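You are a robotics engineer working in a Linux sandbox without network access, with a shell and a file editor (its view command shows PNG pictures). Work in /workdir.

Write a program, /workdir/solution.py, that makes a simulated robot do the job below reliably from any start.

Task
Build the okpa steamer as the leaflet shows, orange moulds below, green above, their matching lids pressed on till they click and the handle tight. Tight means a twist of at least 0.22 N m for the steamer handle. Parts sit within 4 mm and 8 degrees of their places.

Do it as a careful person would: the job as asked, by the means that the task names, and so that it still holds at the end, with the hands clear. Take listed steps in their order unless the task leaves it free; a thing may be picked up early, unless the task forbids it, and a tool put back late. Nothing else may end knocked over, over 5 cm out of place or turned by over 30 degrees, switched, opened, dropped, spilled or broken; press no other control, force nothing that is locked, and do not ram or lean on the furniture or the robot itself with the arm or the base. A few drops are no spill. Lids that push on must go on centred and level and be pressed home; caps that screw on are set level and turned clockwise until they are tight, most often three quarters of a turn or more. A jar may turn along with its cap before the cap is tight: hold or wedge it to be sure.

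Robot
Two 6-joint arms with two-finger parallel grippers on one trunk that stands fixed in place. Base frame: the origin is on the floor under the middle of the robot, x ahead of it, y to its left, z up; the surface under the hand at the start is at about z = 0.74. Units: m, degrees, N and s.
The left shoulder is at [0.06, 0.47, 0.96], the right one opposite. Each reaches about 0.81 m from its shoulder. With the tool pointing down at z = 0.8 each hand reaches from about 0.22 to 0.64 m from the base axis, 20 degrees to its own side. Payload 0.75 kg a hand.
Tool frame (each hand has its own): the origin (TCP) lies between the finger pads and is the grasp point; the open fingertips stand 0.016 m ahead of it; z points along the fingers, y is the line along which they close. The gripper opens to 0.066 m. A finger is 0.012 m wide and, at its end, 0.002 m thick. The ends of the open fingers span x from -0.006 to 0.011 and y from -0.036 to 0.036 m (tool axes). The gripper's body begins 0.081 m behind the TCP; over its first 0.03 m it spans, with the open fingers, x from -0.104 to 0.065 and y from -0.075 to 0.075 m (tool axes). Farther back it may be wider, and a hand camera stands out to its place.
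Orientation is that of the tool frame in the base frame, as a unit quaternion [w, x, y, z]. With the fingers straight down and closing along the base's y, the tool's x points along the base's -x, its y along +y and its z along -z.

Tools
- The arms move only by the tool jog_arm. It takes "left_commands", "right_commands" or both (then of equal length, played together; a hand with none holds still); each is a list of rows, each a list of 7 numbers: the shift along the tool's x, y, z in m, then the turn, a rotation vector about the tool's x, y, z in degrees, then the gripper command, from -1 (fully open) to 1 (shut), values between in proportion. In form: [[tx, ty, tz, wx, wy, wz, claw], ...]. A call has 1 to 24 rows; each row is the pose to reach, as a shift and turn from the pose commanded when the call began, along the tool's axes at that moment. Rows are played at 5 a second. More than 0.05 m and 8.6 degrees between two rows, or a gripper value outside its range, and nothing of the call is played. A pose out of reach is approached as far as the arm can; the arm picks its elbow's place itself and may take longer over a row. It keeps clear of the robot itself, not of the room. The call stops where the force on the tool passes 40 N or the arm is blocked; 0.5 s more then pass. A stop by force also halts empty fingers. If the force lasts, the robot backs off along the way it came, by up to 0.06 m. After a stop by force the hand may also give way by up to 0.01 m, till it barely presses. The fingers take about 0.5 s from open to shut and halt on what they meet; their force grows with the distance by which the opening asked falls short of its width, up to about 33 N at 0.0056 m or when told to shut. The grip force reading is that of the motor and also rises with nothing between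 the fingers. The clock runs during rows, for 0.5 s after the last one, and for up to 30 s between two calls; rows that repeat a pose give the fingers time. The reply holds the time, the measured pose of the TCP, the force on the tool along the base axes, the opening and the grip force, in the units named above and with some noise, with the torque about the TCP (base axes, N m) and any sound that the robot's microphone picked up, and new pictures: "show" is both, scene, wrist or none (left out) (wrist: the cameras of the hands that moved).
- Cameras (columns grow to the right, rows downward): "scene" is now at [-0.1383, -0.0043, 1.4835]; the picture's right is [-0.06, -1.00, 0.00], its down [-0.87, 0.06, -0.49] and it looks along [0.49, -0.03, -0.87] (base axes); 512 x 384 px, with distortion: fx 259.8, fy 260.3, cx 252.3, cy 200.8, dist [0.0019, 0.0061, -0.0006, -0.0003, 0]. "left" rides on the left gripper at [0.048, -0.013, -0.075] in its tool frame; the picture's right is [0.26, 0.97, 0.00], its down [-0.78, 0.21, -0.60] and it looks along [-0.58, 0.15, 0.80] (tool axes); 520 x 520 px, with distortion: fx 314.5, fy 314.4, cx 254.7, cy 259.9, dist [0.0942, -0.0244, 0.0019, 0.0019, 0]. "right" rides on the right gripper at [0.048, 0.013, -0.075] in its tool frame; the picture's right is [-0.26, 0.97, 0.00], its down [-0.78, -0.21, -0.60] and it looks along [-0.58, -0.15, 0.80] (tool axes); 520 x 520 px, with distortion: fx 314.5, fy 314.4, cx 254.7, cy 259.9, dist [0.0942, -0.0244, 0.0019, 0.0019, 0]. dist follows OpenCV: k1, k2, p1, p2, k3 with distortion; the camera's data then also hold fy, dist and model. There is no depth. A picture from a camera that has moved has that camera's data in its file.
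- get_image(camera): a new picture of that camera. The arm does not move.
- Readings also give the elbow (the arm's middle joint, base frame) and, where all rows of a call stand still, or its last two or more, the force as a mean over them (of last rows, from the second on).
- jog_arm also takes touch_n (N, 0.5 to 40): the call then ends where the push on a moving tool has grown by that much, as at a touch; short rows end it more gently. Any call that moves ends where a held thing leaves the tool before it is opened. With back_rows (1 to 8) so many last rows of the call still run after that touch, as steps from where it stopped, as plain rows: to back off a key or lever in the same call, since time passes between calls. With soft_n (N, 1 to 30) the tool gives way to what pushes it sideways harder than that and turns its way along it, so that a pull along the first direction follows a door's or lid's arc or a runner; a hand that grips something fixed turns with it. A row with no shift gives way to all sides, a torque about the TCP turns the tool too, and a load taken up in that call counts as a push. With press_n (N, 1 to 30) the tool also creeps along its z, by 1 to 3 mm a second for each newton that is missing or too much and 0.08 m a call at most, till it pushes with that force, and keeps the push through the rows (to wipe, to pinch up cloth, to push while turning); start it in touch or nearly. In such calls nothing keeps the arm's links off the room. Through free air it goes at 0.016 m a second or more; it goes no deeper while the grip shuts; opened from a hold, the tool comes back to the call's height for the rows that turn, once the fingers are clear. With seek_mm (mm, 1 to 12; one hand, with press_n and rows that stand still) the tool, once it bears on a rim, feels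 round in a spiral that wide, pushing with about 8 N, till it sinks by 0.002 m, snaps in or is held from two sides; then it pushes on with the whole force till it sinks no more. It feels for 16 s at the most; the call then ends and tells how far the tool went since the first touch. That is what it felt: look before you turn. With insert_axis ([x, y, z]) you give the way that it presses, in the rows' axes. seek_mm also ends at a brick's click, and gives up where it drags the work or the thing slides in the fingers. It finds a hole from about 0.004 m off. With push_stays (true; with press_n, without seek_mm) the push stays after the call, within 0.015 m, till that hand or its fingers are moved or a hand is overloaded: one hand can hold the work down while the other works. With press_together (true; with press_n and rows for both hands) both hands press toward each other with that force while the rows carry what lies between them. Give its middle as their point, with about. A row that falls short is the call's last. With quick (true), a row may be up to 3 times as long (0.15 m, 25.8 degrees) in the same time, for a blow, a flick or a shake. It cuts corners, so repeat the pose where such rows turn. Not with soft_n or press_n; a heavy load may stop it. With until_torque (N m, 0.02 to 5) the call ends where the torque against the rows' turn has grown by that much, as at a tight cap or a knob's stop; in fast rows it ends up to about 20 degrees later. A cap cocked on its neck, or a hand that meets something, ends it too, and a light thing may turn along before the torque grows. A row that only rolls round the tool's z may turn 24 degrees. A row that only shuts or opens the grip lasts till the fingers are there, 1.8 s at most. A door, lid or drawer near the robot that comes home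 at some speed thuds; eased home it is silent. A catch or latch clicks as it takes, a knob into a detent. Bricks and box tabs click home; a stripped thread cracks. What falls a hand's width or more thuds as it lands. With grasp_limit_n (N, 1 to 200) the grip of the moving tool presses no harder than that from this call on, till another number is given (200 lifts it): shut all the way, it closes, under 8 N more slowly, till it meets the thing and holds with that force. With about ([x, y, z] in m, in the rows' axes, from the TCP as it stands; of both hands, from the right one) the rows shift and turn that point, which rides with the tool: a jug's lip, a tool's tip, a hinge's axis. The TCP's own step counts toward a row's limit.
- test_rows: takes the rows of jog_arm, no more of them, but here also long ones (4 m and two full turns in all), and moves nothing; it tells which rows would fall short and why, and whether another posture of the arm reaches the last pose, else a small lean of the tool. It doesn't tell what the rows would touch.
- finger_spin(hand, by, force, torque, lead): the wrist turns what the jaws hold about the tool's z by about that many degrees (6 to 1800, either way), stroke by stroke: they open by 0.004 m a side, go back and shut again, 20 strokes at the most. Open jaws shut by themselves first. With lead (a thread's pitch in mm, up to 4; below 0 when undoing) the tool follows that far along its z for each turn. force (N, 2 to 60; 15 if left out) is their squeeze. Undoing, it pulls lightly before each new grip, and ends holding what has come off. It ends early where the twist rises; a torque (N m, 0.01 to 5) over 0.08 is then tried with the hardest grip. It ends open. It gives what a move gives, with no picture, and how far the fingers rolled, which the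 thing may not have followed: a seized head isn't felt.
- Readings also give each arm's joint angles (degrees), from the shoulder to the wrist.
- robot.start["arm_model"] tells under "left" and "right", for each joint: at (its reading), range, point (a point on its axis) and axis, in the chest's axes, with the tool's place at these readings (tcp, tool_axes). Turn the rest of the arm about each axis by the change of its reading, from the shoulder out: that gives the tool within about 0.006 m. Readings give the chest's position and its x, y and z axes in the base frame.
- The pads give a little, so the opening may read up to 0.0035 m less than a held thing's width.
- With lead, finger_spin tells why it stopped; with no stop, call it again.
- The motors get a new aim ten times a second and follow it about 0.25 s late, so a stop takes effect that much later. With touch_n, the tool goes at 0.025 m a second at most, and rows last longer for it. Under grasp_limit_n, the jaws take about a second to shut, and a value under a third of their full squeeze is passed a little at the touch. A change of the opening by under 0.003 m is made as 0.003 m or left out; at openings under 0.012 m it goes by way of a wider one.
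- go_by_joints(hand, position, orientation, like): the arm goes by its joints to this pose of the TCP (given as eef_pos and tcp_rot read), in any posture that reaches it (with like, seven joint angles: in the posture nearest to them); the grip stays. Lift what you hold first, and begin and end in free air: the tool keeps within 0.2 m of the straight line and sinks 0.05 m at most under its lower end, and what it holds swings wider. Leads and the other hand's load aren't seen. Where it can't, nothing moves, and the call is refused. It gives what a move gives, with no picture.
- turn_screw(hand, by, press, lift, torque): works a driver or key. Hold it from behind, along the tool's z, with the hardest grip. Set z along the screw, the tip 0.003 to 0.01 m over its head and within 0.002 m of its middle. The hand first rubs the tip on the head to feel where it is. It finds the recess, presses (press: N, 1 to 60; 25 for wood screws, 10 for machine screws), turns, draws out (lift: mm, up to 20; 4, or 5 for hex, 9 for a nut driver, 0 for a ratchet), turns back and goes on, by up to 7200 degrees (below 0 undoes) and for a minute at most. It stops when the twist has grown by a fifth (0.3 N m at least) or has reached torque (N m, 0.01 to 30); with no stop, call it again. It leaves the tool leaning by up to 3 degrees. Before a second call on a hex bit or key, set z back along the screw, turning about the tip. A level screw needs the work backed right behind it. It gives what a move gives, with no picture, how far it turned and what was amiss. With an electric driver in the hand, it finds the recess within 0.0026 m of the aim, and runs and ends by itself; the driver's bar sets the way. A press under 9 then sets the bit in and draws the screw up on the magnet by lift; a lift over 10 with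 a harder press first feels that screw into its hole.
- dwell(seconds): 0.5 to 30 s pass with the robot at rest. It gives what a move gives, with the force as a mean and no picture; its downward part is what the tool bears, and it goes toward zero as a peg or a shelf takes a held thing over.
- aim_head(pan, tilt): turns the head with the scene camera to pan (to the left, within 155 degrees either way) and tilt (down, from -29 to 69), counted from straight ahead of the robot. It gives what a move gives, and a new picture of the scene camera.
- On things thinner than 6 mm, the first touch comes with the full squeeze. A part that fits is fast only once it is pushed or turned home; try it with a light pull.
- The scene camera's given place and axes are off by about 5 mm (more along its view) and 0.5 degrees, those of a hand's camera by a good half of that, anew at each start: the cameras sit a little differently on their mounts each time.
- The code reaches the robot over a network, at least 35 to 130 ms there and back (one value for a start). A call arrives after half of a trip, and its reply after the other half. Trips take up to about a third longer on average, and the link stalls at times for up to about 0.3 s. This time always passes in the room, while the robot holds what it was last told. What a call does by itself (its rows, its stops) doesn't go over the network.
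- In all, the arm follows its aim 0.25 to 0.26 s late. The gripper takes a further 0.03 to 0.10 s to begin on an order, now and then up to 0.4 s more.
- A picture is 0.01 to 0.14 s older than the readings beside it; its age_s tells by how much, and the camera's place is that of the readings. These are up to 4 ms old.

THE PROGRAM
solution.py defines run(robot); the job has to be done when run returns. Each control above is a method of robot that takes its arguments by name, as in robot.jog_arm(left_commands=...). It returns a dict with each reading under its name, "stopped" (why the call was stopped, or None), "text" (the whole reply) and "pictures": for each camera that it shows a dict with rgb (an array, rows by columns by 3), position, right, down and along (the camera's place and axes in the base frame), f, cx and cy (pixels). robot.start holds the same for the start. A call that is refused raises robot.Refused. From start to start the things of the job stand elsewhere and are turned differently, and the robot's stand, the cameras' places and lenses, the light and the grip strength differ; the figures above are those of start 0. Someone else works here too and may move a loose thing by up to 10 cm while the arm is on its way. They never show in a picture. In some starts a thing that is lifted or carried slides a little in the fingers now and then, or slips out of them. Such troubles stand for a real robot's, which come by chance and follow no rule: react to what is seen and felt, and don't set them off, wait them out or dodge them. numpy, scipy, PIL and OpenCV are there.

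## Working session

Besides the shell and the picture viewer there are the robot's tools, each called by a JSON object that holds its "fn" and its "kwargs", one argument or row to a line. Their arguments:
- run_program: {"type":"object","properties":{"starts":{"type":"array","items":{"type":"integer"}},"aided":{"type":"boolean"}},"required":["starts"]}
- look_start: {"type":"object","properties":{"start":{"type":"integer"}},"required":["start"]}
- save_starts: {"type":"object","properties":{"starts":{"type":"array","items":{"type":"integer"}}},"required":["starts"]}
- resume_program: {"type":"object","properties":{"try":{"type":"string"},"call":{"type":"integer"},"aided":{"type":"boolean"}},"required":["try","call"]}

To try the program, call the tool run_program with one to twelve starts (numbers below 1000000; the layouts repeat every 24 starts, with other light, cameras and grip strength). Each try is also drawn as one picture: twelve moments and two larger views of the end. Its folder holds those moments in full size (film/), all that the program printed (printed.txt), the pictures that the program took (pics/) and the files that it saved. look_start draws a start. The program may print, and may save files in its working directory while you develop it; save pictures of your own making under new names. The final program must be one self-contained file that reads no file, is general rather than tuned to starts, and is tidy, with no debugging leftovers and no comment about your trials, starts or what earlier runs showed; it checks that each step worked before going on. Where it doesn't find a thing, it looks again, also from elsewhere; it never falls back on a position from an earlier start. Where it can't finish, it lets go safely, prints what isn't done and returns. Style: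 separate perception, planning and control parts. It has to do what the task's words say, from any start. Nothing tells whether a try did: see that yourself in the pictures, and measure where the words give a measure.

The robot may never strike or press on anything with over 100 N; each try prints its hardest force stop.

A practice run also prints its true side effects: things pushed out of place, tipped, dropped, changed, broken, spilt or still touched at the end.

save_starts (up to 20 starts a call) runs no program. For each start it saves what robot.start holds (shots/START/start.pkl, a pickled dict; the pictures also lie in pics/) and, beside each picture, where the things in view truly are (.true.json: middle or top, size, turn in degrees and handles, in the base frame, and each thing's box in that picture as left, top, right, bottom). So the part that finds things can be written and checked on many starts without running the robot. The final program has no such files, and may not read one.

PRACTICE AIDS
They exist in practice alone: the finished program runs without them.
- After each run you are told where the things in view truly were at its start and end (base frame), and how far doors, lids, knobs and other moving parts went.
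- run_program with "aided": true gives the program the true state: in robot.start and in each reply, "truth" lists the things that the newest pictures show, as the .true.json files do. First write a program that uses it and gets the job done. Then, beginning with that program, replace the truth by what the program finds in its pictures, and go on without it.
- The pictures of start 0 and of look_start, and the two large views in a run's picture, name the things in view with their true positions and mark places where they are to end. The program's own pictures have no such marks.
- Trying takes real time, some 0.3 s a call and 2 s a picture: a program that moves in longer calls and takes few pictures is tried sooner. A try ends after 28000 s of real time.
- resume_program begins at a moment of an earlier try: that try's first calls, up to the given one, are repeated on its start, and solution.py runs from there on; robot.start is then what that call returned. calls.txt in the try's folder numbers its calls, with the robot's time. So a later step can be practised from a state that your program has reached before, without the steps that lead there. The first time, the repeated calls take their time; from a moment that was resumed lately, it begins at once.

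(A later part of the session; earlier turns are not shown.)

{"fn": "run_program", "kwargs": {
  "starts": [264,265,267,269,270,272,274,275,276,277,281,286],
  "aided": true
}}

```text
start 264: the program ran to its end; ended at 1880 s after 931 calls; force stops 0; side effects: none; picture: runs/031_start264/film.png
truly, at the start (base frame, m): steamer foot middle [0.456, -0.049, 0.815], turned -93.0 degrees; steamer tier middle [0.504, 0.328, 0.761], turned -169.0 degrees; orange mould middle [0.285, 0.379, 0.773], turned -35.0 degrees; orange mould middle [0.318, 0.26, 0.773], turned -177.0 degrees; orange mould middle [0.285, 0.151, 0.773], turned 104.0 degrees; steamer tier middle [0.49, -0.473, 0.761], turned -4.0 degrees; green mould middle [0.336, -0.443, 0.773], turned -91.0 degrees; green mould middle [0.279, -0.354, 0.773], turned 153.0 degrees; green mould middle [0.474, -0.206, 0.773], turned -160.0 degrees; spacer tube middle [0.596, 0.038, 0.765], turned 160.0 degrees; orange lid middle [0.59, 0.137, 0.761], turned -173.0 degrees; orange lid middle [0.484, 0.145, 0.761], turned -92.0 degrees; orange lid middle [0.398, 0.104, 0.758], turned -21.0 degrees; green lid middle [0.293, -0.122, 0.752], turned -126.0 degrees; green lid middle [0.288, 0.02, 0.752], turned 66.0 degrees; green lid middle [0.661, -0.206, 0.752], turned -21.0 degrees
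truly, at the end (base frame, m): steamer foot middle [0.46, -0.071, 0.815], turned -106.0 degrees; steamer tier middle [0.46, -0.072, 0.786], turned -163.0 degrees; orange mould middle [0.5, -0.027, 0.779], turned 68.0 degrees; orange mould middle [0.401, -0.058, 0.779], turned 129.0 degrees; steamer tier middle [0.46, -0.072, 0.861], turned 76.0 degrees; green mould middle [0.402, -0.058, 0.854], turned -59.0 degrees; green mould middle [0.476, -0.129, 0.854], turned 48.0 degrees; green mould middle [0.501, -0.028, 0.854], turned 168.0 degrees; orange lid middle [0.5, -0.027, 0.809], turned 164.0 degrees; orange lid middle [0.401, -0.058, 0.809], turned -134.0 degrees; green lid middle [0.476, -0.129, 0.884], turned -140.0 degrees; green lid middle [0.402, -0.058, 0.884], turned 31.0 degrees; green lid middle [0.501, -0.028, 0.884], turned -7.0 degrees; steamer handle middle [0.46, -0.071, 0.908], turned -171.0 degrees; upper tier board middle [0.435, -0.335, 0.744], turned -90.0 degrees; lower tier board middle [0.443, 0.255, 0.744], turned -92.0 degrees
The steamer is built and its handle is tight.
calls 932 real 3542 cpu 246 MB 221

start 265: the program ran to its end; ended at 1880 s after 958 calls; force stops 0; side effects: none; picture: runs/031_start265/film.png
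truly, at the start (base frame, m): steamer foot middle [0.515, 0.1, 0.815], turned -79.0 degrees; steamer tier middle [0.548, 0.529, 0.761], turned -77.0 degrees; orange mould middle [0.362, 0.62, 0.764], turned 144.0 degrees; orange mould middle [0.355, 0.465, 0.773], turned 139.0 degrees; orange mould middle [0.425, 0.275, 0.773], turned 129.0 degrees; steamer tier middle [0.613, -0.289, 0.761], turned 132.0 degrees; green mould middle [0.408, -0.38, 0.764], turned -27.0 degrees; green mould middle [0.308, -0.2, 0.77], turned -148.0 degrees; green mould middle [0.333, -0.085, 0.773], turned -67.0 degrees; spacer tube middle [0.686, 0.18, 0.765], turned 62.0 degrees; orange lid middle [0.616, 0.374, 0.761], turned -12.0 degrees; orange lid middle [0.649, 0.27, 0.759], turned -162.0 degrees; orange lid middle [0.319, 0.243, 0.758], turned 113.0 degrees; green lid middle [0.462, -0.064, 0.761], turned -168.0 degrees; green lid middle [0.363, 0.155, 0.752], turned -94.0 degrees; green lid middle [0.338, 0.024, 0.752], turned 1.0 degrees
truly, at the end (base frame, m): steamer foot middle [0.491, 0.109, 0.815], turned -93.0 degrees; steamer tier middle [0.491, 0.109, 0.786], turned -102.0 degrees; orange mould middle [0.473, 0.167, 0.779], turned 88.0 degrees; orange mould middle [0.451, 0.065, 0.779], turned 156.0 degrees; steamer tier middle [0.492, 0.109, 0.861], turned 136.0 degrees; green mould middle [0.451, 0.066, 0.854], turned -152.0 degrees; green mould middle [0.549, 0.095, 0.854], turned -78.0 degrees; green mould middle [0.475, 0.167, 0.854], turned -35.0 degrees; orange lid middle [0.451, 0.065, 0.809], turned -38.0 degrees; orange lid middle [0.473, 0.167, 0.809], turned 112.0 degrees; green lid middle [0.451, 0.066, 0.884], turned 167.0 degrees; green lid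 middle [0.475, 0.167, 0.884], turned -79.0 degrees; green lid middle [0.549, 0.095, 0.884], turned 1.0 degrees; steamer handle middle [0.491, 0.109, 0.908], turned -179.0 degrees; lower tier board middle [0.472, 0.396, 0.744], turned -88.0 degrees; upper tier board middle [0.485, -0.185, 0.744], turned -90.0 degrees
The steamer is built and its handle is tight.
calls 959 real 3473 cpu 221 MB 217

start 267: the program ran to its end; ended at 2045 s after 969 calls; force stops 0; side effects: none; picture: runs/031_start267/film.png
truly, at the start (base frame, m): steamer foot middle [0.509, 0.075, 0.815], turned -5.0 degrees; steamer tier middle [0.507, 0.488, 0.761], turned 73.0 degrees; orange mould middle [0.29, 0.55, 0.764], turned -83.0 degrees; orange mould middle [0.307, 0.367, 0.773], turned -90.0 degrees; orange mould middle [0.582, 0.225, 0.773], turned -156.0 degrees; steamer tier middle [0.528, -0.271, 0.761], turned -88.0 degrees; green mould middle [0.331, -0.459, 0.764], turned -174.0 degrees; green mould middle [0.335, -0.249, 0.773], turned -88.0 degrees; green mould middle [0.333, -0.161, 0.773], turned -88.0 degrees; spacer tube middle [0.502, 0.3, 0.774], turned 134.0 degrees; orange lid middle [0.308, 0.015, 0.752], turned -70.0 degrees; orange lid middle [0.311, 0.285, 0.761], turned -158.0 degrees; orange lid middle [0.32, 0.11, 0.752], turned 136.0 degrees; green lid middle [0.615, -0.111, 0.761], turned 52.0 degrees; green lid middle [0.297, -0.081, 0.757], turned -76.0 degrees; green lid middle [0.459, -0.123, 0.761], turned 105.0 degrees
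truly, at the end (base frame, m): steamer foot middle [0.489, 0.097, 0.815], turned -10.0 degrees; steamer tier middle [0.489, 0.097, 0.786], turned 52.0 degrees; orange mould middle [0.545, 0.119, 0.779], turned 8.0 degrees; orange mould middle [0.442, 0.135, 0.779], turned -74.0 degrees; orange mould middle [0.481, 0.037, 0.779], turned -110.0 degrees; steamer tier middle [0.49, 0.097, 0.861], turned 53.0 degrees; green mould middle [0.442, 0.132, 0.854], turned 37.0 degrees; green mould middle [0.483, 0.037, 0.854], turned 11.0 degrees; green mould middle [0.546, 0.12, 0.854], turned -4.0 degrees; orange lid middle [0.442, 0.135, 0.809], turned -177.0 degrees; green lid middle [0.483, 0.037, 0.884], turned 48.0 degrees; green lid middle [0.546, 0.12, 0.884], turned -148.0 degrees; green lid middle [0.442, 0.132, 0.884], turned -179.0 degrees; steamer handle middle [0.489, 0.097, 0.908], turned 134.0 degrees; lower tier board middle [0.435, 0.355, 0.744], turned -90.0 degrees; upper tier board middle [0.463, -0.233, 0.744], turned -88.0 degrees
The steamer is built and its handle is tight.
calls 970 real 3872 cpu 275 MB 227

start 269: the program ran to its end; ended at 2071 s after 990 calls; force stops 0; side effects: none; picture: runs/031_start269/film.png
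truly, at the start (base frame, m): steamer foot middle [0.494, 0.027, 0.815], turned 96.0 degrees; steamer tier middle [0.546, 0.443, 0.761], turned 180.0 degrees; orange mould middle [0.327, 0.458, 0.77], turned -45.0 degrees; orange mould middle [0.323, 0.07, 0.764], turned -2.0 degrees; orange mould middle [0.347, 0.306, 0.773], turned -57.0 degrees; steamer tier middle [0.67, -0.352, 0.761], turned -54.0 degrees; green mould middle [0.371, -0.441, 0.773], turned -16.0 degrees; green mould middle [0.393, -0.313, 0.773], turned -83.0 degrees; green mould middle [0.329, -0.204, 0.77], turned -167.0 degrees; spacer tube middle [0.412, 0.48, 0.765], turned -171.0 degrees; orange lid middle [0.617, 0.176, 0.761], turned 9.0 degrees; orange lid middle [0.529, 0.197, 0.761], turned -90.0 degrees; orange lid middle [0.443, 0.197, 0.761], turned -90.0 degrees; green lid middle [0.568, -0.176, 0.761], turned -80.0 degrees; green lid middle [0.316, -0.077, 0.752], turned 99.0 degrees; green lid middle [0.465, -0.184, 0.761], turned -83.0 degrees
truly, at the end (base frame, m): steamer foot middle [0.485, 0.044, 0.815], turned 93.0 degrees; steamer tier middle [0.485, 0.044, 0.786], turned 150.0 degrees; orange mould middle [0.455, -0.008, 0.779], turned -16.0 degrees; orange mould middle [0.455, 0.095, 0.779], turned -53.0 degrees; steamer tier middle [0.486, 0.043, 0.861], turned 29.0 degrees; green mould middle [0.456, 0.095, 0.854], turned -161.0 degrees; green mould middle [0.455, -0.009, 0.854], turned -80.0 degrees; green mould middle [0.546, 0.042, 0.854], turned -88.0 degrees; orange lid middle [0.455, -0.008, 0.809], turned -96.0 degrees; orange lid middle [0.455, 0.095, 0.809], turned -106.0 degrees; green lid middle [0.455, -0.009, 0.884], turned -86.0 degrees; green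 lid middle [0.456, 0.095, 0.884], turned 127.0 degrees; green lid middle [0.546, 0.042, 0.884], turned -169.0 degrees; steamer handle middle [0.485, 0.044, 0.908], turned 141.0 degrees; lower tier board middle [0.485, 0.305, 0.744], turned -90.0 degrees; upper tier board middle [0.519, -0.287, 0.744], turned -83.0 degrees
The steamer is built and its handle is tight.
calls 991 real 3808 cpu 228 MB 213

start 270: the program ran to its end; ended at 1883 s after 953 calls; force stops 0; side effects: none; picture: runs/031_start270/film.png
truly, at the start (base frame, m): steamer foot middle [0.469, -0.016, 0.815], turned -80.0 degrees; steamer tier middle [0.491, 0.363, 0.761], turned -77.0 degrees; orange mould middle [0.314, 0.418, 0.768], turned -7.0 degrees; orange mould middle [0.287, 0.295, 0.773], turned -67.0 degrees; orange mould middle [0.283, 0.208, 0.773], turned -23.0 degrees; steamer tier middle [0.455, -0.433, 0.761], turned -89.0 degrees; green mould middle [0.29, -0.502, 0.764], turned -140.0 degrees; green mould middle [0.422, -0.224, 0.773], turned -31.0 degrees; green mould middle [0.297, -0.111, 0.764], turned 164.0 degrees; spacer tube middle [0.289, 0.073, 0.765], turned -148.0 degrees; orange lid middle [0.597, 0.153, 0.761], turned 6.0 degrees; orange lid middle [0.45, 0.141, 0.761], turned -24.0 degrees; orange lid middle [0.305, -0.019, 0.752], turned -144.0 degrees; green lid middle [0.562, -0.215, 0.761], turned 94.0 degrees; green lid middle [0.338, -0.234, 0.761], turned -170.0 degrees; green lid middle [0.662, -0.132, 0.752], turned 138.0 degrees
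truly, at the end (base frame, m): steamer foot middle [0.463, -0.024, 0.815], turned -88.0 degrees; steamer tier middle [0.462, -0.024, 0.786], turned -100.0 degrees; orange mould middle [0.423, -0.07, 0.779], turned 132.0 degrees; orange mould middle [0.443, 0.033, 0.779], turned -14.0 degrees; steamer tier middle [0.462, -0.024, 0.861], turned -101.0 degrees; green mould middle [0.521, -0.034, 0.854], turned 127.0 degrees; green mould middle [0.423, -0.068, 0.854], turned -29.0 degrees; green mould middle [0.443, 0.033, 0.854], turned -168.0 degrees; orange lid middle [0.443, 0.033, 0.809], turned -30.0 degrees; orange lid middle [0.423, -0.07, 0.809], turned -154.0 degrees; green lid middle [0.443, 0.033, 0.884], turned 108.0 degrees; green lid middle [0.423, -0.068, 0.884], turned -163.0 degrees; green lid middle [0.521, -0.034, 0.884], turned 153.0 degrees; steamer handle middle [0.463, -0.024, 0.908], turned 162.0 degrees; upper tier board middle [0.435, -0.335, 0.744], turned -90.0 degrees; lower tier board middle [0.435, 0.255, 0.744], turned -90.0 degrees
The steamer is built and its handle is tight.
calls 954 real 3573 cpu 221 MB 218

start 272: the program ran to its end; ended at 2286 s after 1058 calls; force stops 0; side effects: none; picture: runs/031_start272/film.png
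truly, at the start (base frame, m): steamer foot middle [0.525, 0.136, 0.815], turned -88.0 degrees; steamer tier middle [0.393, 0.574, 0.759], turned 11.0 degrees; orange mould middle [0.316, 0.315, 0.77], turned -125.0 degrees; orange mould middle [0.364, 0.417, 0.773], turned -88.0 degrees; orange mould middle [0.431, 0.292, 0.773], turned -41.0 degrees; steamer tier middle [0.58, -0.284, 0.761], turned 133.0 degrees; green mould middle [0.378, -0.383, 0.764], turned 172.0 degrees; green mould middle [0.449, -0.085, 0.773], turned -97.0 degrees; green mould middle [0.362, -0.136, 0.773], turned 97.0 degrees; spacer tube middle [0.551, 0.416, 0.774], turned 167.0 degrees; orange lid middle [0.657, 0.285, 0.761], turned 3.0 degrees; orange lid middle [0.571, 0.318, 0.761], turned -28.0 degrees; orange lid middle [0.379, 0.086, 0.752], turned 73.0 degrees; green lid middle [0.65, -0.024, 0.756], turned -18.0 degrees; green lid middle [0.39, -0.27, 0.761], turned 177.0 degrees; green lid middle [0.353, -0.03, 0.757], turned 107.0 degrees
truly, at the end (base frame, m): steamer foot middle [0.521, 0.134, 0.815], turned -101.0 degrees; steamer tier middle [0.521, 0.134, 0.786], turned -62.0 degrees; orange mould middle [0.519, 0.074, 0.779], turned 71.0 degrees; orange mould middle [0.471, 0.166, 0.779], turned -125.0 degrees; orange mould middle [0.574, 0.162, 0.779], turned -94.0 degrees; steamer tier middle [0.522, 0.134, 0.861], turned 177.0 degrees; green mould middle [0.518, 0.074, 0.854], turned -65.0 degrees; green mould middle [0.575, 0.161, 0.854], turned -105.0 degrees; green mould middle [0.472, 0.166, 0.854], turned 123.0 degrees; orange lid middle [0.471, 0.166, 0.809], turned 91.0 degrees; green lid middle [0.575, 0.161, 0.884], turned 83.0 degrees; green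 lid middle [0.518, 0.074, 0.884], turned -57.0 degrees; green lid middle [0.472, 0.166, 0.884], turned 136.0 degrees; steamer handle middle [0.521, 0.134, 0.908], turned -170.0 degrees; lower tier board middle [0.492, 0.409, 0.744], turned -88.0 degrees; upper tier board middle [0.485, -0.185, 0.744], turned -90.0 degrees
The steamer is built and its handle is tight.
calls 1059 real 4140 cpu 279 MB 216

start 274: the program ran to its end; ended at 2058 s after 1002 calls; force stops 0; side effects: none; picture: runs/031_start274/film.png
truly, at the start (base frame, m): steamer foot middle [0.511, 0.042, 0.815], turned -92.0 degrees; steamer tier middle [0.501, 0.483, 0.761], turned -125.0 degrees; orange mould middle [0.324, 0.51, 0.768], turned 168.0 degrees; orange mould middle [0.297, 0.36, 0.773], turned -91.0 degrees; orange mould middle [0.298, 0.246, 0.773], turned -21.0 degrees; steamer tier middle [0.536, -0.275, 0.761], turned 178.0 degrees; green mould middle [0.338, -0.39, 0.77], turned -58.0 degrees; green mould middle [0.277, -0.046, 0.764], turned -169.0 degrees; green mould middle [0.372, -0.032, 0.764], turned 176.0 degrees; spacer tube middle [0.294, 0.052, 0.765], turned 61.0 degrees; orange lid middle [0.576, 0.211, 0.761], turned -48.0 degrees; orange lid middle [0.333, 0.13, 0.752], turned 48.0 degrees; orange lid middle [0.445, 0.211, 0.761], turned 105.0 degrees; green lid middle [0.565, -0.133, 0.761], turned -91.0 degrees; green lid middle [0.47, -0.114, 0.761], turned 138.0 degrees; green lid middle [0.335, -0.243, 0.761], turned 130.0 degrees
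truly, at the end (base frame, m): steamer foot middle [0.5, 0.055, 0.815], turned -100.0 degrees; steamer tier middle [0.499, 0.055, 0.786], turned -84.0 degrees; orange mould middle [0.474, 0.0, 0.779], turned -30.0 degrees; orange mould middle [0.464, 0.104, 0.779], turned -58.0 degrees; steamer tier middle [0.5, 0.055, 0.861], turned -85.0 degrees; green mould middle [0.474, 0.001, 0.854], turned 44.0 degrees; green mould middle [0.466, 0.104, 0.854], turned -140.0 degrees; green mould middle [0.559, 0.059, 0.854], turned -159.0 degrees; orange lid middle [0.474, 0.0, 0.809], turned 21.0 degrees; orange lid middle [0.464, 0.104, 0.809], turned 101.0 degrees; green lid middle [0.466, 0.104, 0.884], turned -111.0 degrees; green lid middle [0.474, 0.001, 0.884], turned 132.0 degrees; green lid middle [0.559, 0.059, 0.884], turned -13.0 degrees; steamer handle middle [0.5, 0.055, 0.908], turned -138.0 degrees; lower tier board middle [0.425, 0.346, 0.744], turned -91.0 degrees; upper tier board middle [0.433, -0.239, 0.744], turned -91.0 degrees
The steamer is built and its handle is tight.
calls 1003 real 3918 cpu 240 MB 226

start 275: the program ran to its end; ended at 2300 s after 1107 calls; force stops 0; side effects: none; picture: runs/031_start275/film.png
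truly, at the start (base frame, m): steamer foot middle [0.564, 0.022, 0.815], turned -69.0 degrees; steamer tier middle [0.582, 0.41, 0.761], turned -177.0 degrees; orange mould middle [0.303, 0.418, 0.769], turned 68.0 degrees; orange mould middle [0.4, 0.37, 0.773], turned -106.0 degrees; orange mould middle [0.331, 0.27, 0.773], turned 146.0 degrees; steamer tier middle [0.617, -0.34, 0.761], turned 160.0 degrees; green mould middle [0.437, -0.396, 0.773], turned 92.0 degrees; green mould middle [0.374, -0.275, 0.773], turned -14.0 degrees; green mould middle [0.392, -0.191, 0.773], turned -96.0 degrees; spacer tube middle [0.678, 0.193, 0.765], turned -137.0 degrees; orange lid middle [0.606, 0.252, 0.761], turned 71.0 degrees; orange lid middle [0.374, 0.158, 0.759], turned 165.0 degrees; orange lid middle [0.353, 0.058, 0.752], turned -26.0 degrees; green lid middle [0.317, -0.034, 0.752], turned -178.0 degrees; green lid middle [0.697, -0.162, 0.759], turned -47.0 degrees; green lid middle [0.481, -0.168, 0.761], turned -96.0 degrees
truly, at the end (base frame, m): steamer foot middle [0.547, 0.042, 0.815], turned -84.0 degrees; steamer tier middle [0.547, 0.043, 0.786], turned -165.0 degrees; orange mould middle [0.489, 0.059, 0.779], turned -172.0 degrees; orange mould middle [0.589, 0.085, 0.779], turned -81.0 degrees; steamer tier middle [0.547, 0.042, 0.861], turned -166.0 degrees; green mould middle [0.49, 0.058, 0.854], turned -31.0 degrees; green mould middle [0.562, -0.016, 0.854], turned 162.0 degrees; green mould middle [0.59, 0.084, 0.854], turned -113.0 degrees; orange lid middle [0.489, 0.059, 0.809], turned 26.0 degrees; orange lid middle [0.589, 0.085, 0.809], turned 179.0 degrees; green lid middle [0.59, 0.084, 0.884], turned -141.0 degrees;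 green lid middle [0.562, -0.016, 0.884], turned 25.0 degrees; green lid middle [0.49, 0.058, 0.884], turned -72.0 degrees; steamer handle middle [0.547, 0.042, 0.908], turned 128.0 degrees; lower tier board middle [0.485, 0.305, 0.744], turned -90.0 degrees; upper tier board middle [0.512, -0.28, 0.744], turned -96.0 degrees
The steamer is built and its handle is tight.
calls 1108 real 4287 cpu 260 MB 218

start 276: the program ran to its end; ended at 2120 s after 1009 calls; force stops 0; side effects: none; picture: runs/031_start276/film.png
truly, at the start (base frame, m): steamer foot middle [0.456, 0.057, 0.815], turned -86.0 degrees; steamer tier middle [0.53, 0.401, 0.761], turned -177.0 degrees; orange mould middle [0.332, 0.506, 0.77], turned -46.0 degrees; orange mould middle [0.336, 0.363, 0.773], turned 1.0 degrees; orange mould middle [0.307, 0.279, 0.773], turned -90.0 degrees; steamer tier middle [0.531, -0.359, 0.761], turned 23.0 degrees; green mould middle [0.336, -0.365, 0.773], turned 58.0 degrees; green mould middle [0.258, -0.225, 0.77], turned -12.0 degrees; green mould middle [0.3, -0.11, 0.773], turned -80.0 degrees; spacer tube middle [0.606, 0.121, 0.765], turned 121.0 degrees; orange lid middle [0.565, 0.247, 0.761], turned -90.0 degrees; orange lid middle [0.384, 0.207, 0.759], turned 100.0 degrees; orange lid middle [0.307, 0.104, 0.752], turned 49.0 degrees; green lid middle [0.64, -0.026, 0.752], turned -22.0 degrees; green lid middle [0.532, -0.097, 0.761], turned 128.0 degrees; green lid middle [0.312, -0.021, 0.752], turned -173.0 degrees
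truly, at the end (base frame, m): steamer foot middle [0.449, 0.061, 0.815], turned -95.0 degrees; steamer tier middle [0.449, 0.061, 0.786], turned 152.0 degrees; orange mould middle [0.421, 0.008, 0.779], turned -137.0 degrees; orange mould middle [0.416, 0.113, 0.779], turned -3.0 degrees; steamer tier middle [0.45, 0.061, 0.861], turned 151.0 degrees; green mould middle [0.421, 0.009, 0.854], turned 135.0 degrees; green mould middle [0.418, 0.112, 0.854], turned 153.0 degrees; green mould middle [0.509, 0.062, 0.854], turned -37.0 degrees; orange lid middle [0.416, 0.113, 0.809], turned -147.0 degrees; orange lid middle [0.421, 0.008, 0.809], turned 20.0 degrees; green lid middle [0.509, 0.062, 0.884], turned -11.0 degrees; green lid middle [0.421, 0.009, 0.884], turned 128.0 degrees; green lid middle [0.418, 0.112, 0.884], turned -122.0 degrees; steamer handle middle [0.449, 0.061, 0.908], turned 47.0 degrees; lower tier board middle [0.435, 0.355, 0.744], turned -90.0 degrees; upper tier board middle [0.437, -0.236, 0.744], turned -88.0 degrees
The steamer is built and its handle is tight.
calls 1010 real 4048 cpu 275 MB 212

start 277: the program ran to its end; ended at 2105 s after 1052 calls; force stops 0; side effects: none; picture: runs/031_start277/film.png
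truly, at the start (base frame, m): steamer foot middle [0.495, 0.016, 0.815], turned -77.0 degrees; steamer tier middle [0.549, 0.345, 0.761], turned -90.0 degrees; orange mould middle [0.457, 0.534, 0.764], turned 152.0 degrees; orange mould middle [0.388, 0.322, 0.773], turned 71.0 degrees; orange mould middle [0.414, 0.202, 0.773], turned 93.0 degrees; steamer tier middle [0.603, -0.373, 0.761], turned 101.0 degrees; green mould middle [0.364, -0.495, 0.764], turned 60.0 degrees; green mould middle [0.335, -0.294, 0.773], turned -90.0 degrees; green mould middle [0.416, -0.382, 0.773], turned -176.0 degrees; spacer tube middle [0.343, 0.109, 0.765], turned 61.0 degrees; orange lid middle [0.615, 0.197, 0.761], turned -90.0 degrees; orange lid middle [0.529, 0.197, 0.761], turned -90.0 degrees; orange lid middle [0.315, -0.075, 0.752], turned -51.0 degrees; green lid middle [0.703, -0.127, 0.752], turned 50.0 degrees; green lid middle [0.517, -0.137, 0.76], turned 24.0 degrees; green lid middle [0.375, -0.182, 0.761], turned 119.0 degrees
truly, at the end (base frame, m): steamer foot middle [0.477, 0.04, 0.815], turned -88.0 degrees; steamer tier middle [0.477, 0.039, 0.786], turned -103.0 degrees; orange mould middle [0.435, -0.004, 0.779], turned -97.0 degrees; orange mould middle [0.46, 0.096, 0.779], turned 78.0 degrees; steamer tier middle [0.478, 0.039, 0.861], turned 135.0 degrees; green mould middle [0.461, 0.096, 0.854], turned -116.0 degrees; green mould middle [0.536, 0.023, 0.854], turned 101.0 degrees; green mould middle [0.435, -0.003, 0.854], turned -177.0 degrees; orange lid middle [0.46, 0.096, 0.809], turned -104.0 degrees; orange lid middle [0.435, -0.004, 0.809], turned -99.0 degrees; green lid middle [0.536, 0.023, 0.884], turned -2.0 degrees;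 green lid middle [0.461, 0.096, 0.884], turned 0.0 degrees; green lid middle [0.435, -0.003, 0.884], turned 105.0 degrees; steamer handle middle [0.477, 0.04, 0.908], turned 137.0 degrees; upper tier board middle [0.463, -0.282, 0.744], turned -90.0 degrees; lower tier board middle [0.485, 0.305, 0.744], turned -90.0 degrees
The steamer is built and its handle is tight.
calls 1053 real 3963 cpu 248 MB 219

start 281: the program ran to its end; ended at 2026 s after 986 calls; force stops 0; side effects: none; picture: runs/031_start281/film.png
truly, at the start (base frame, m): steamer foot middle [0.525, -0.148, 0.815], turned -84.0 degrees; steamer tier middle [0.565, 0.203, 0.761], turned -13.0 degrees; orange mould middle [0.307, 0.158, 0.77], turned -159.0 degrees; orange mould middle [0.369, -0.148, 0.764], turned 53.0 degrees; orange mould middle [0.391, 0.309, 0.764], turned -148.0 degrees; steamer tier middle [0.633, -0.556, 0.761], turned -176.0 degrees; green mould middle [0.423, -0.369, 0.773], turned 149.0 degrees; green mould middle [0.523, -0.325, 0.769], turned -129.0 degrees; green mould middle [0.422, -0.488, 0.773], turned 144.0 degrees; spacer tube middle [0.3, 0.265, 0.765], turned -134.0 degrees; orange lid middle [0.579, 0.017, 0.761], turned -179.0 degrees; orange lid middle [0.403, 0.137, 0.761], turned -112.0 degrees; orange lid middle [0.325, 0.001, 0.761], turned 145.0 degrees; green lid middle [0.695, -0.277, 0.752], turned -14.0 degrees; green lid middle [0.333, -0.282, 0.752], turned 71.0 degrees; green lid middle [0.764, -0.397, 0.752], turned -136.0 degrees
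truly, at the end (base frame, m): steamer foot middle [0.523, -0.159, 0.815], turned -90.0 degrees; steamer tier middle [0.523, -0.159, 0.861], turned -110.0 degrees; orange mould middle [0.478, -0.198, 0.779], turned 5.0 degrees; orange mould middle [0.511, -0.1, 0.779], turned -20.0 degrees; steamer tier middle [0.523, -0.159, 0.786], turned -110.0 degrees; green mould middle [0.513, -0.1, 0.854], turned -171.0 degrees; green mould middle [0.58, -0.18, 0.854], turned 178.0 degrees; green mould middle [0.478, -0.197, 0.854], turned -166.0 degrees; orange lid middle [0.511, -0.1, 0.809], turned -179.0 degrees; orange lid middle [0.478, -0.198, 0.809], turned 109.0 degrees; green lid middle [0.513, -0.1, 0.884], turned -1.0 degrees; green lid middle [0.478, -0.197, 0.884], turned 96.0 degrees; green lid middle [0.58, -0.18, 0.884], turned -127.0 degrees; steamer handle middle [0.523, -0.159, 0.908], turned -112.0 degrees; upper tier board middle [0.485, -0.485, 0.744], turned -90.0 degrees
The steamer is built and its handle is tight.
calls 987 real 3793 cpu 251 MB 217

start 286: the program ran to its end; ended at 2090 s after 944 calls; force stops 0; side effects: none; picture: runs/031_start286/film.png
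truly, at the start (base frame, m): steamer foot middle [0.472, 0.128, 0.815], turned -90.0 degrees; steamer tier middle [0.508, 0.532, 0.761], turned 139.0 degrees; orange mould middle [0.326, 0.564, 0.769], turned 178.0 degrees; orange mould middle [0.318, 0.378, 0.773], turned 49.0 degrees; orange mould middle [0.319, 0.255, 0.77], turned -82.0 degrees; steamer tier middle [0.586, -0.248, 0.761], turned 168.0 degrees; green mould middle [0.313, -0.421, 0.764], turned 163.0 degrees; green mould middle [0.289, -0.188, 0.773], turned 157.0 degrees; green mould middle [0.313, -0.002, 0.769], turned 151.0 degrees; spacer tube middle [0.257, 0.573, 0.765], turned -97.0 degrees; orange lid middle [0.612, 0.178, 0.752], turned -12.0 degrees; orange lid middle [0.599, 0.286, 0.761], turned 51.0 degrees; orange lid middle [0.312, 0.094, 0.752], turned 21.0 degrees; green lid middle [0.612, -0.073, 0.758], turned -137.0 degrees; green lid middle [0.447, -0.057, 0.761], turned 133.0 degrees; green lid middle [0.326, 0.184, 0.752], turned -117.0 degrees
truly, at the end (base frame, m): steamer foot middle [0.458, 0.146, 0.815], turned -106.0 degrees; steamer tier middle [0.458, 0.146, 0.786], turned 12.0 degrees; orange mould middle [0.413, 0.105, 0.779], turned -23.0 degrees; orange mould middle [0.445, 0.205, 0.779], turned -56.0 degrees; steamer tier middle [0.459, 0.146, 0.861], turned -109.0 degrees; green mould middle [0.414, 0.106, 0.854], turned 58.0 degrees; green mould middle [0.515, 0.126, 0.854], turned -160.0 degrees; green mould middle [0.447, 0.204, 0.854], turned 140.0 degrees; orange lid middle [0.445, 0.205, 0.809], turned 27.0 degrees; orange lid middle [0.413, 0.105, 0.809], turned 22.0 degrees; green lid middle [0.414, 0.106, 0.884], turned -102.0 degrees;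 green lid middle [0.515, 0.126, 0.884], turned 154.0 degrees; green lid middle [0.447, 0.204, 0.884], turned -114.0 degrees; steamer handle middle [0.458, 0.146, 0.908], turned -145.0 degrees; lower tier board middle [0.451, 0.405, 0.744], turned -91.0 degrees; upper tier board middle [0.436, -0.159, 0.744], turned -91.0 degrees
The steamer is built and its handle is tight.
calls 945 real 4035 cpu 333 MB 215
```

```bash
cd /workdir && ls runs | tail -5 && export OMP_NUM_THREADS=1 OPENBLAS_NUM_THREADS=1 && python t30.py 031 2>&1 | tail -30; python t31.py 031 2>&1 | tail -30; python t29.py 031 2>&1 | tail -30
```

```text
031_start275
031_start276
031_start277
031_start281
031_start286
031_start264 ['o2 #227-237 orange lid dy-9 t0', 'o0 #227-237 orange lid dy14 t0']
031_start265 ['o2 #236-247 orange lid dy12 t0', 'g2 #387-397 green mould dy11 t0', 'g2 #412-422 green lid dy13 t0']
031_start267 ['o0 #228-240 orange lid dy11 t0']
031_start269 []
031_start270 ['o0 #176-187 orange lid dy9 t0']
031_start272 ['o1 #203-214 orange lid dy12 t0', 'g2 #558-574 align dy10 t0']
031_start274 []
031_start275 ['o2 #234-245 orange lid dy-14 t0', 'o2 #263-273 orange lid dy13 t0', 'g2 #503-514 then green dy-22 t0', 'g2 #525-539 align dy-10 t0']
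031_start276 []
031_start277 ['o2 #264-274 orange lid dy-15 t0', 'o1 #264-274 orange lid dy11 t0', 'g1 #523-538 align dy-33 t0']
031_start281 ['g0 #507-519 green lid dy-14 t0', 'g1 #531-549 align dy9 t0', 'g2 #531-549 align dy9 t0']
031_start286 ['g1 #437-448 green lid dy-10 t0']
orange [678 168]
green [720 180]
{'264': 0.2, '265': 0.4, '267': 0.2, '269': 0.1, '270': 0.1, '272': 0.2, '274': 0.1, '275': 0.3, '276': 0.2, '277': 0.2, '281': 0.2, '286': 0.2}
031_start264 [0.3] ['-0.1/0/1.0', '-0.1/0/1.0', '-0.4/-1/1.4', '-0.4/0/1.4', '-0.2/-1/1.0', '-0.8/-1/1.4']
031_start265 [0.9] ['-0.7/-1/2.0', '-0.7/-1/2.0', '-1.0/-1/1.4', '-1.0/-1/1.4', '-0.8/-2/1.0', '-1.1/-2/2.0']
031_start267 [1.1] ['1.4/2/2.0', '1.4/2/2.0', '1.2/1/2.2', '1.5/1/2.0', '1.7/2/3.0', '1.6/1/3.0']
031_start269 [1.7, 0.4] ['1.6/2/2.2', '-0.3/0/1.4', '-0.5/-1/1.0', '-0.1/0/1.0', '-0.3/-1/1.0', '-0.7/-1/2.0']
031_start270 [0.1] ['-0.0/-1/1.4', '-0.0/-1/1.4', '-0.5/0/2.0', '-0.0/0/1.4', '0.4/-1/1.4', '-0.2/-1/2.0']
031_start272 [2.3, 5.0, 1.0] ['2.3/1/4.1', '-1.2/-1/2.2', '-1.0/-1/2.0', '-0.6/-1/1.0', '-0.6/-1/1.0', '-0.9/-1/1.0']
031_start274 [7.1, 0.6] ['6.8/7/7.3', '-0.8/-1/2.2', '-1.2/-1/2.2', '-1.0/-1/2.0', '-1.4/-1/2.2', '-1.3/-1/2.0']
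031_start275 [3.5, 1.7, 2.3, 0.9] ['3.4/3/5.1', '-0.3/-1/1.4', '-0.4/-1/2.2', '-0.2/-1/2.2', '-1.1/-1/2.2', '-0.6/-1/1.4']
031_start276 [3.5, 0.4] ['3.3/4/4.5', '-0.6/0/2.0', '-0.1/0/1.4', '-0.7/0/1.0', '-0.5/0/1.4', '-0.8/-1/2.2']
031_start277 [5.8, 3.0, 4.2, 0.9] ['5.6/7/6.0', '-1.5/-1/3.6', '-0.9/-1/2.8', '-1.1/-1/2.8', '-1.7/-1/3.6', '-1.3/-2/3.6']
031_start281 [6.4, 1.0] ['6.6/8/7.2', '-0.9/0/1.4', '-1.1/1/2.0', '-1.2/0/2.0', '-1.2/1/2.0', '-1.2/0/2.0']
031_start286 [1.7, 1.5, 0.7] ['1.3/1/2.0', '-0.6/-1/2.0', '-0.6/-1/2.0', '-0.5/-1/2.0', '-0.6/-1/2.0', '-0.8/-1/2.2']
```

```bash
cd /workdir && grep -E "SETBACK|STOPPED|eased" runs/031*/say.txt | cut -c1-200 | head -80
```

```text
runs/031_start264/say.txt:#77 released [ 0.  -1.2 -1.4 -0.  -0.3  0.1]
runs/031_start264/say.txt:#103 released [ 0.6 -0.2  0.6 -0.1  0.5  0. ]
runs/031_start264/say.txt:#131 released [-0.2 -0.4  0.5  0.2  0.2  0. ]
runs/031_start264/say.txt:#157 released [-0.1 -0.8  0.3 -0.1  0.6 -0. ]
runs/031_start264/say.txt:#182 eased [ 0.7 -0.3  0.   0.   0.1  0. ]
runs/031_start264/say.txt:#187 released [ 0.2  0.3  0.4  0.1 -0.2 -0. ]
runs/031_start264/say.txt:#209 eased [-1.3 -0.3 -1.4  0.2  0.2  0. ]
runs/031_start264/say.txt:#214 released [ 0.2 -0.2 -0.1  0.1  0.   0. ]
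runs/031_start264/say.txt:#232 eased [ 1.1 -0.4  1.1  0.  -0.  -0. ]
runs/031_start264/say.txt:#237 released [-0.2 -0.  -0.1 -0.3 -0.1  0. ]
runs/031_start264/say.txt:#272 released [-0.   0.2 -1.9 -0.  -0.1 -0. ]
runs/031_start264/say.txt:#298 released [ 0.1  0.2 -1.   0.1 -0.  -0.4]
runs/031_start264/say.txt:#307 SETBACK Setback('the green mould is not where it was')
runs/031_start264/say.txt:#333 released [ 0.3 -0.2  1.3  0.2  0.2  0. ]
runs/031_start264/say.txt:#357 released [0.9 2.2 0.3 1.3 0.3 0. ]
runs/031_start264/say.txt:#385 released [ 2.  -0.3  0.2  0.5  0.7 -0. ]
runs/031_start264/say.txt:#405 eased [ 2.3 -1.  -0.2 -0.2 -0.2 -0. ]
runs/031_start264/say.txt:#410 released [ 0.2  0.1  0.2 -0.  -0.1 -0. ]
runs/031_start264/say.txt:#434 eased [-0.1  0.6  0.3 -0.1  0.   0. ]
runs/031_start264/say.txt:#439 released [ 0.2  0.   0.4  0.1 -0.4  0. ]
runs/031_start264/say.txt:#461 eased [ 0.8  1.5  2.   0.  -0.3 -0. ]
runs/031_start264/say.txt:#466 released [-0.1 -0.   0.4  0.6 -0.6 -0. ]
runs/031_start264/say.txt:#525 released [-0.1  0.1 -0.6  0.1 -0.4  0. ]
runs/031_start265/say.txt:#75 released [-0.1  0.1 -0.9  0.   0.4 -0.6]
runs/031_start265/say.txt:#82 SETBACK Setback('the orange mould is not in the grip')
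runs/031_start265/say.txt:#92 SETBACK Setback('the orange mould is not where it was')
runs/031_start265/say.txt:#118 released [-0.5 -0.4  0.  -0.3  0.5  0. ]
runs/031_start265/say.txt:#144 released [ 2.1 -1.2  0.5 -0.2  0.4  0. ]
runs/031_start265/say.txt:#170 released [-0.2 -1.1  0.4 -0.5  0.5 -0. ]
runs/031_start265/say.txt:#193 eased [ 0.2 -0.9 -0.6 -0.   0.1 -0. ]
runs/031_start265/say.txt:#198 released [-0.   0.  -0.1  0.1  0.1  0. ]
runs/031_start265/say.txt:#219 eased [ 0.6  1.1  0.5  0.1  0.3 -0. ]
runs/031_start265/say.txt:#224 released [ 0.2 -0.1  0.3  0.2 -0.1  0. ]
runs/031_start265/say.txt:#242 eased [ 0.8 -0.7  1.2 -0.1  0.1  0. ]
runs/031_start265/say.txt:#247 released [-0.1  0.  -0.1 -0.2 -0.4 -0. ]
runs/031_start265/say.txt:#282 released [-0.2  0.3 -1.3  0.2  0.3  0. ]
runs/031_start265/say.txt:#313 released [-0.5  0.3 -0.   0.2  0.   0.3]
runs/031_start265/say.txt:#342 released [-0.3 -0.1  0.4 -0.4 -0.2 -0. ]
runs/031_start265/say.txt:#368 released [-0.1  0.6  0.6 -0.2  0.6 -0. ]
runs/031_start265/say.txt:#397 released [ 1.  -1.9  0.1 -0.4  0.4  0. ]
runs/031_start265/say.txt:#417 eased [-0.9  0.3 -3.3 -0.1  0.2  0. ]
runs/031_start265/say.txt:#422 released [ 0.1 -0.2 -0.2 -0.2 -0.3 -0. ]
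runs/031_start265/say.txt:#445 eased [ 1.9  1.1  1.5 -0.2 -0.3  0. ]
runs/031_start265/say.txt:#450 released [-0.   0.1  0.  -0.7 -1.  -0. ]
runs/031_start265/say.txt:#477 eased [-0.  -1.1  0.6 -0.3  0.1 -0. ]
runs/031_start265/say.txt:#482 released [ 0.4  0.1  0.7  0.1 -0.3 -0. ]
runs/031_start265/say.txt:#536 released [-1.1 -1.5 -0.5 -0.1 -0.2 -0. ]
runs/031_start267/say.txt:#76 released [ 0.2 -0.6 -1.4  0.3 -0.   0.2]
runs/031_start267/say.txt:#100 released [ 0.7  0.   0.7 -0.3  0.5  0. ]
runs/031_start267/say.txt:#128 released [ 0.3 -1.   1.7 -0.3  0.7  0. ]
runs/031_start267/say.txt:#154 released [ 0.7 -0.9  0.3 -0.   0.4  0. ]
runs/031_start267/say.txt:#174 eased [-1.3  1.3 -1.2  0.4  0.3 -0. ]
runs/031_start267/say.txt:#179 released [-0.2  0.1 -0.2  0.5 -0.1 -0. ]
runs/031_start267/say.txt:#203 eased [ 2.4 -0.6  4.5 -0.2 -0.2 -0. ]
runs/031_start267/say.txt:#208 released [ 0.2  0.5  0.3  0.3 -0.3 -0. ]
runs/031_start267/say.txt:#235 eased [ 0.5  0.8 -0.7  0.1  0.1 -0. ]
runs/031_start267/say.txt:#240 released [-0.  -0.   0.3  0.5 -0.5 -0. ]
runs/031_start267/say.txt:#274 released [-0.2  0.1 -2.  -0.1  0.2 -0. ]
runs/031_start267/say.txt:#301 released [-0.8 -0.7 -0.6  0.1  0.2 -1.1]
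runs/031_start267/say.txt:#329 released [-1.2  0.4 -0.1 -1.1  1.5  0. ]
runs/031_start267/say.txt:#357 released [-0.1  0.1  0.5 -0.  -0.  -0. ]
runs/031_start267/say.txt:#394 released [-0.6 -0.1  0.8  0.1  0.7  0. ]
runs/031_start267/say.txt:#414 eased [ 0.1 -0.6  0.  -0.   0.2  0. ]
runs/031_start267/say.txt:#419 released [0.1 0.2 0.2 0.4 0.3 0. ]
runs/031_start267/say.txt:#446 eased [-0.2  0.6 -0.1 -0.1  0.2  0. ]
runs/031_start267/say.txt:#451 released [-0.1  0.  -0.  -0.3 -0.2  0. ]
runs/031_start267/say.txt:#475 eased [ 0.7  0.3  1.6  0.2 -0.  -0. ]
runs/031_start267/say.txt:#480 released [ 0.3 -0.3 -0.   0.1 -0.1 -0. ]
runs/031_start267/say.txt:#527 released [-1.4 -0.  -0.6 -0.  -0.1  0. ]
runs/031_start269/say.txt:#77 released [-0.9  0.3 -1.3  0.2 -0.1  1.5]
runs/031_start269/say.txt:#101 released [-0.   0.   0.  -0.4  0.3  0. ]
runs/031_start269/say.txt:#128 released [ 0.7 -0.7  0.2 -0.2  0.1  0. ]
runs/031_start269/say.txt:#158 released [-1.  -0.7  0.5 -0.2  0.   0. ]
runs/031_start269/say.txt:#177 eased [-0.7  0.2 -0.2  0.2  0.2 -0. ]
runs/031_start269/say.txt:#182 released [ 0.2 -0.3  0.1  0.3 -0.5  0. ]
runs/031_start269/say.txt:#204 eased [-1.5 -1.2  0.6  0.1  0.1  0. ]
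runs/031_start269/say.txt:#209 released [-0.1 -0.4  0.3  0.2 -0.4  0. ]
runs/031_start269/say.txt:#229 eased [ 1.4 -0.3  0.  -0.1 -0.2  0. ]
runs/031_start269/say.txt:#234 released [ 0.2  0.1  0.2  0.2 -0.3 -0. ]
runs/031_start269/say.txt:#274 released [-0.3 -0.3 -1.5 -0.3  0.3  0. ]
```

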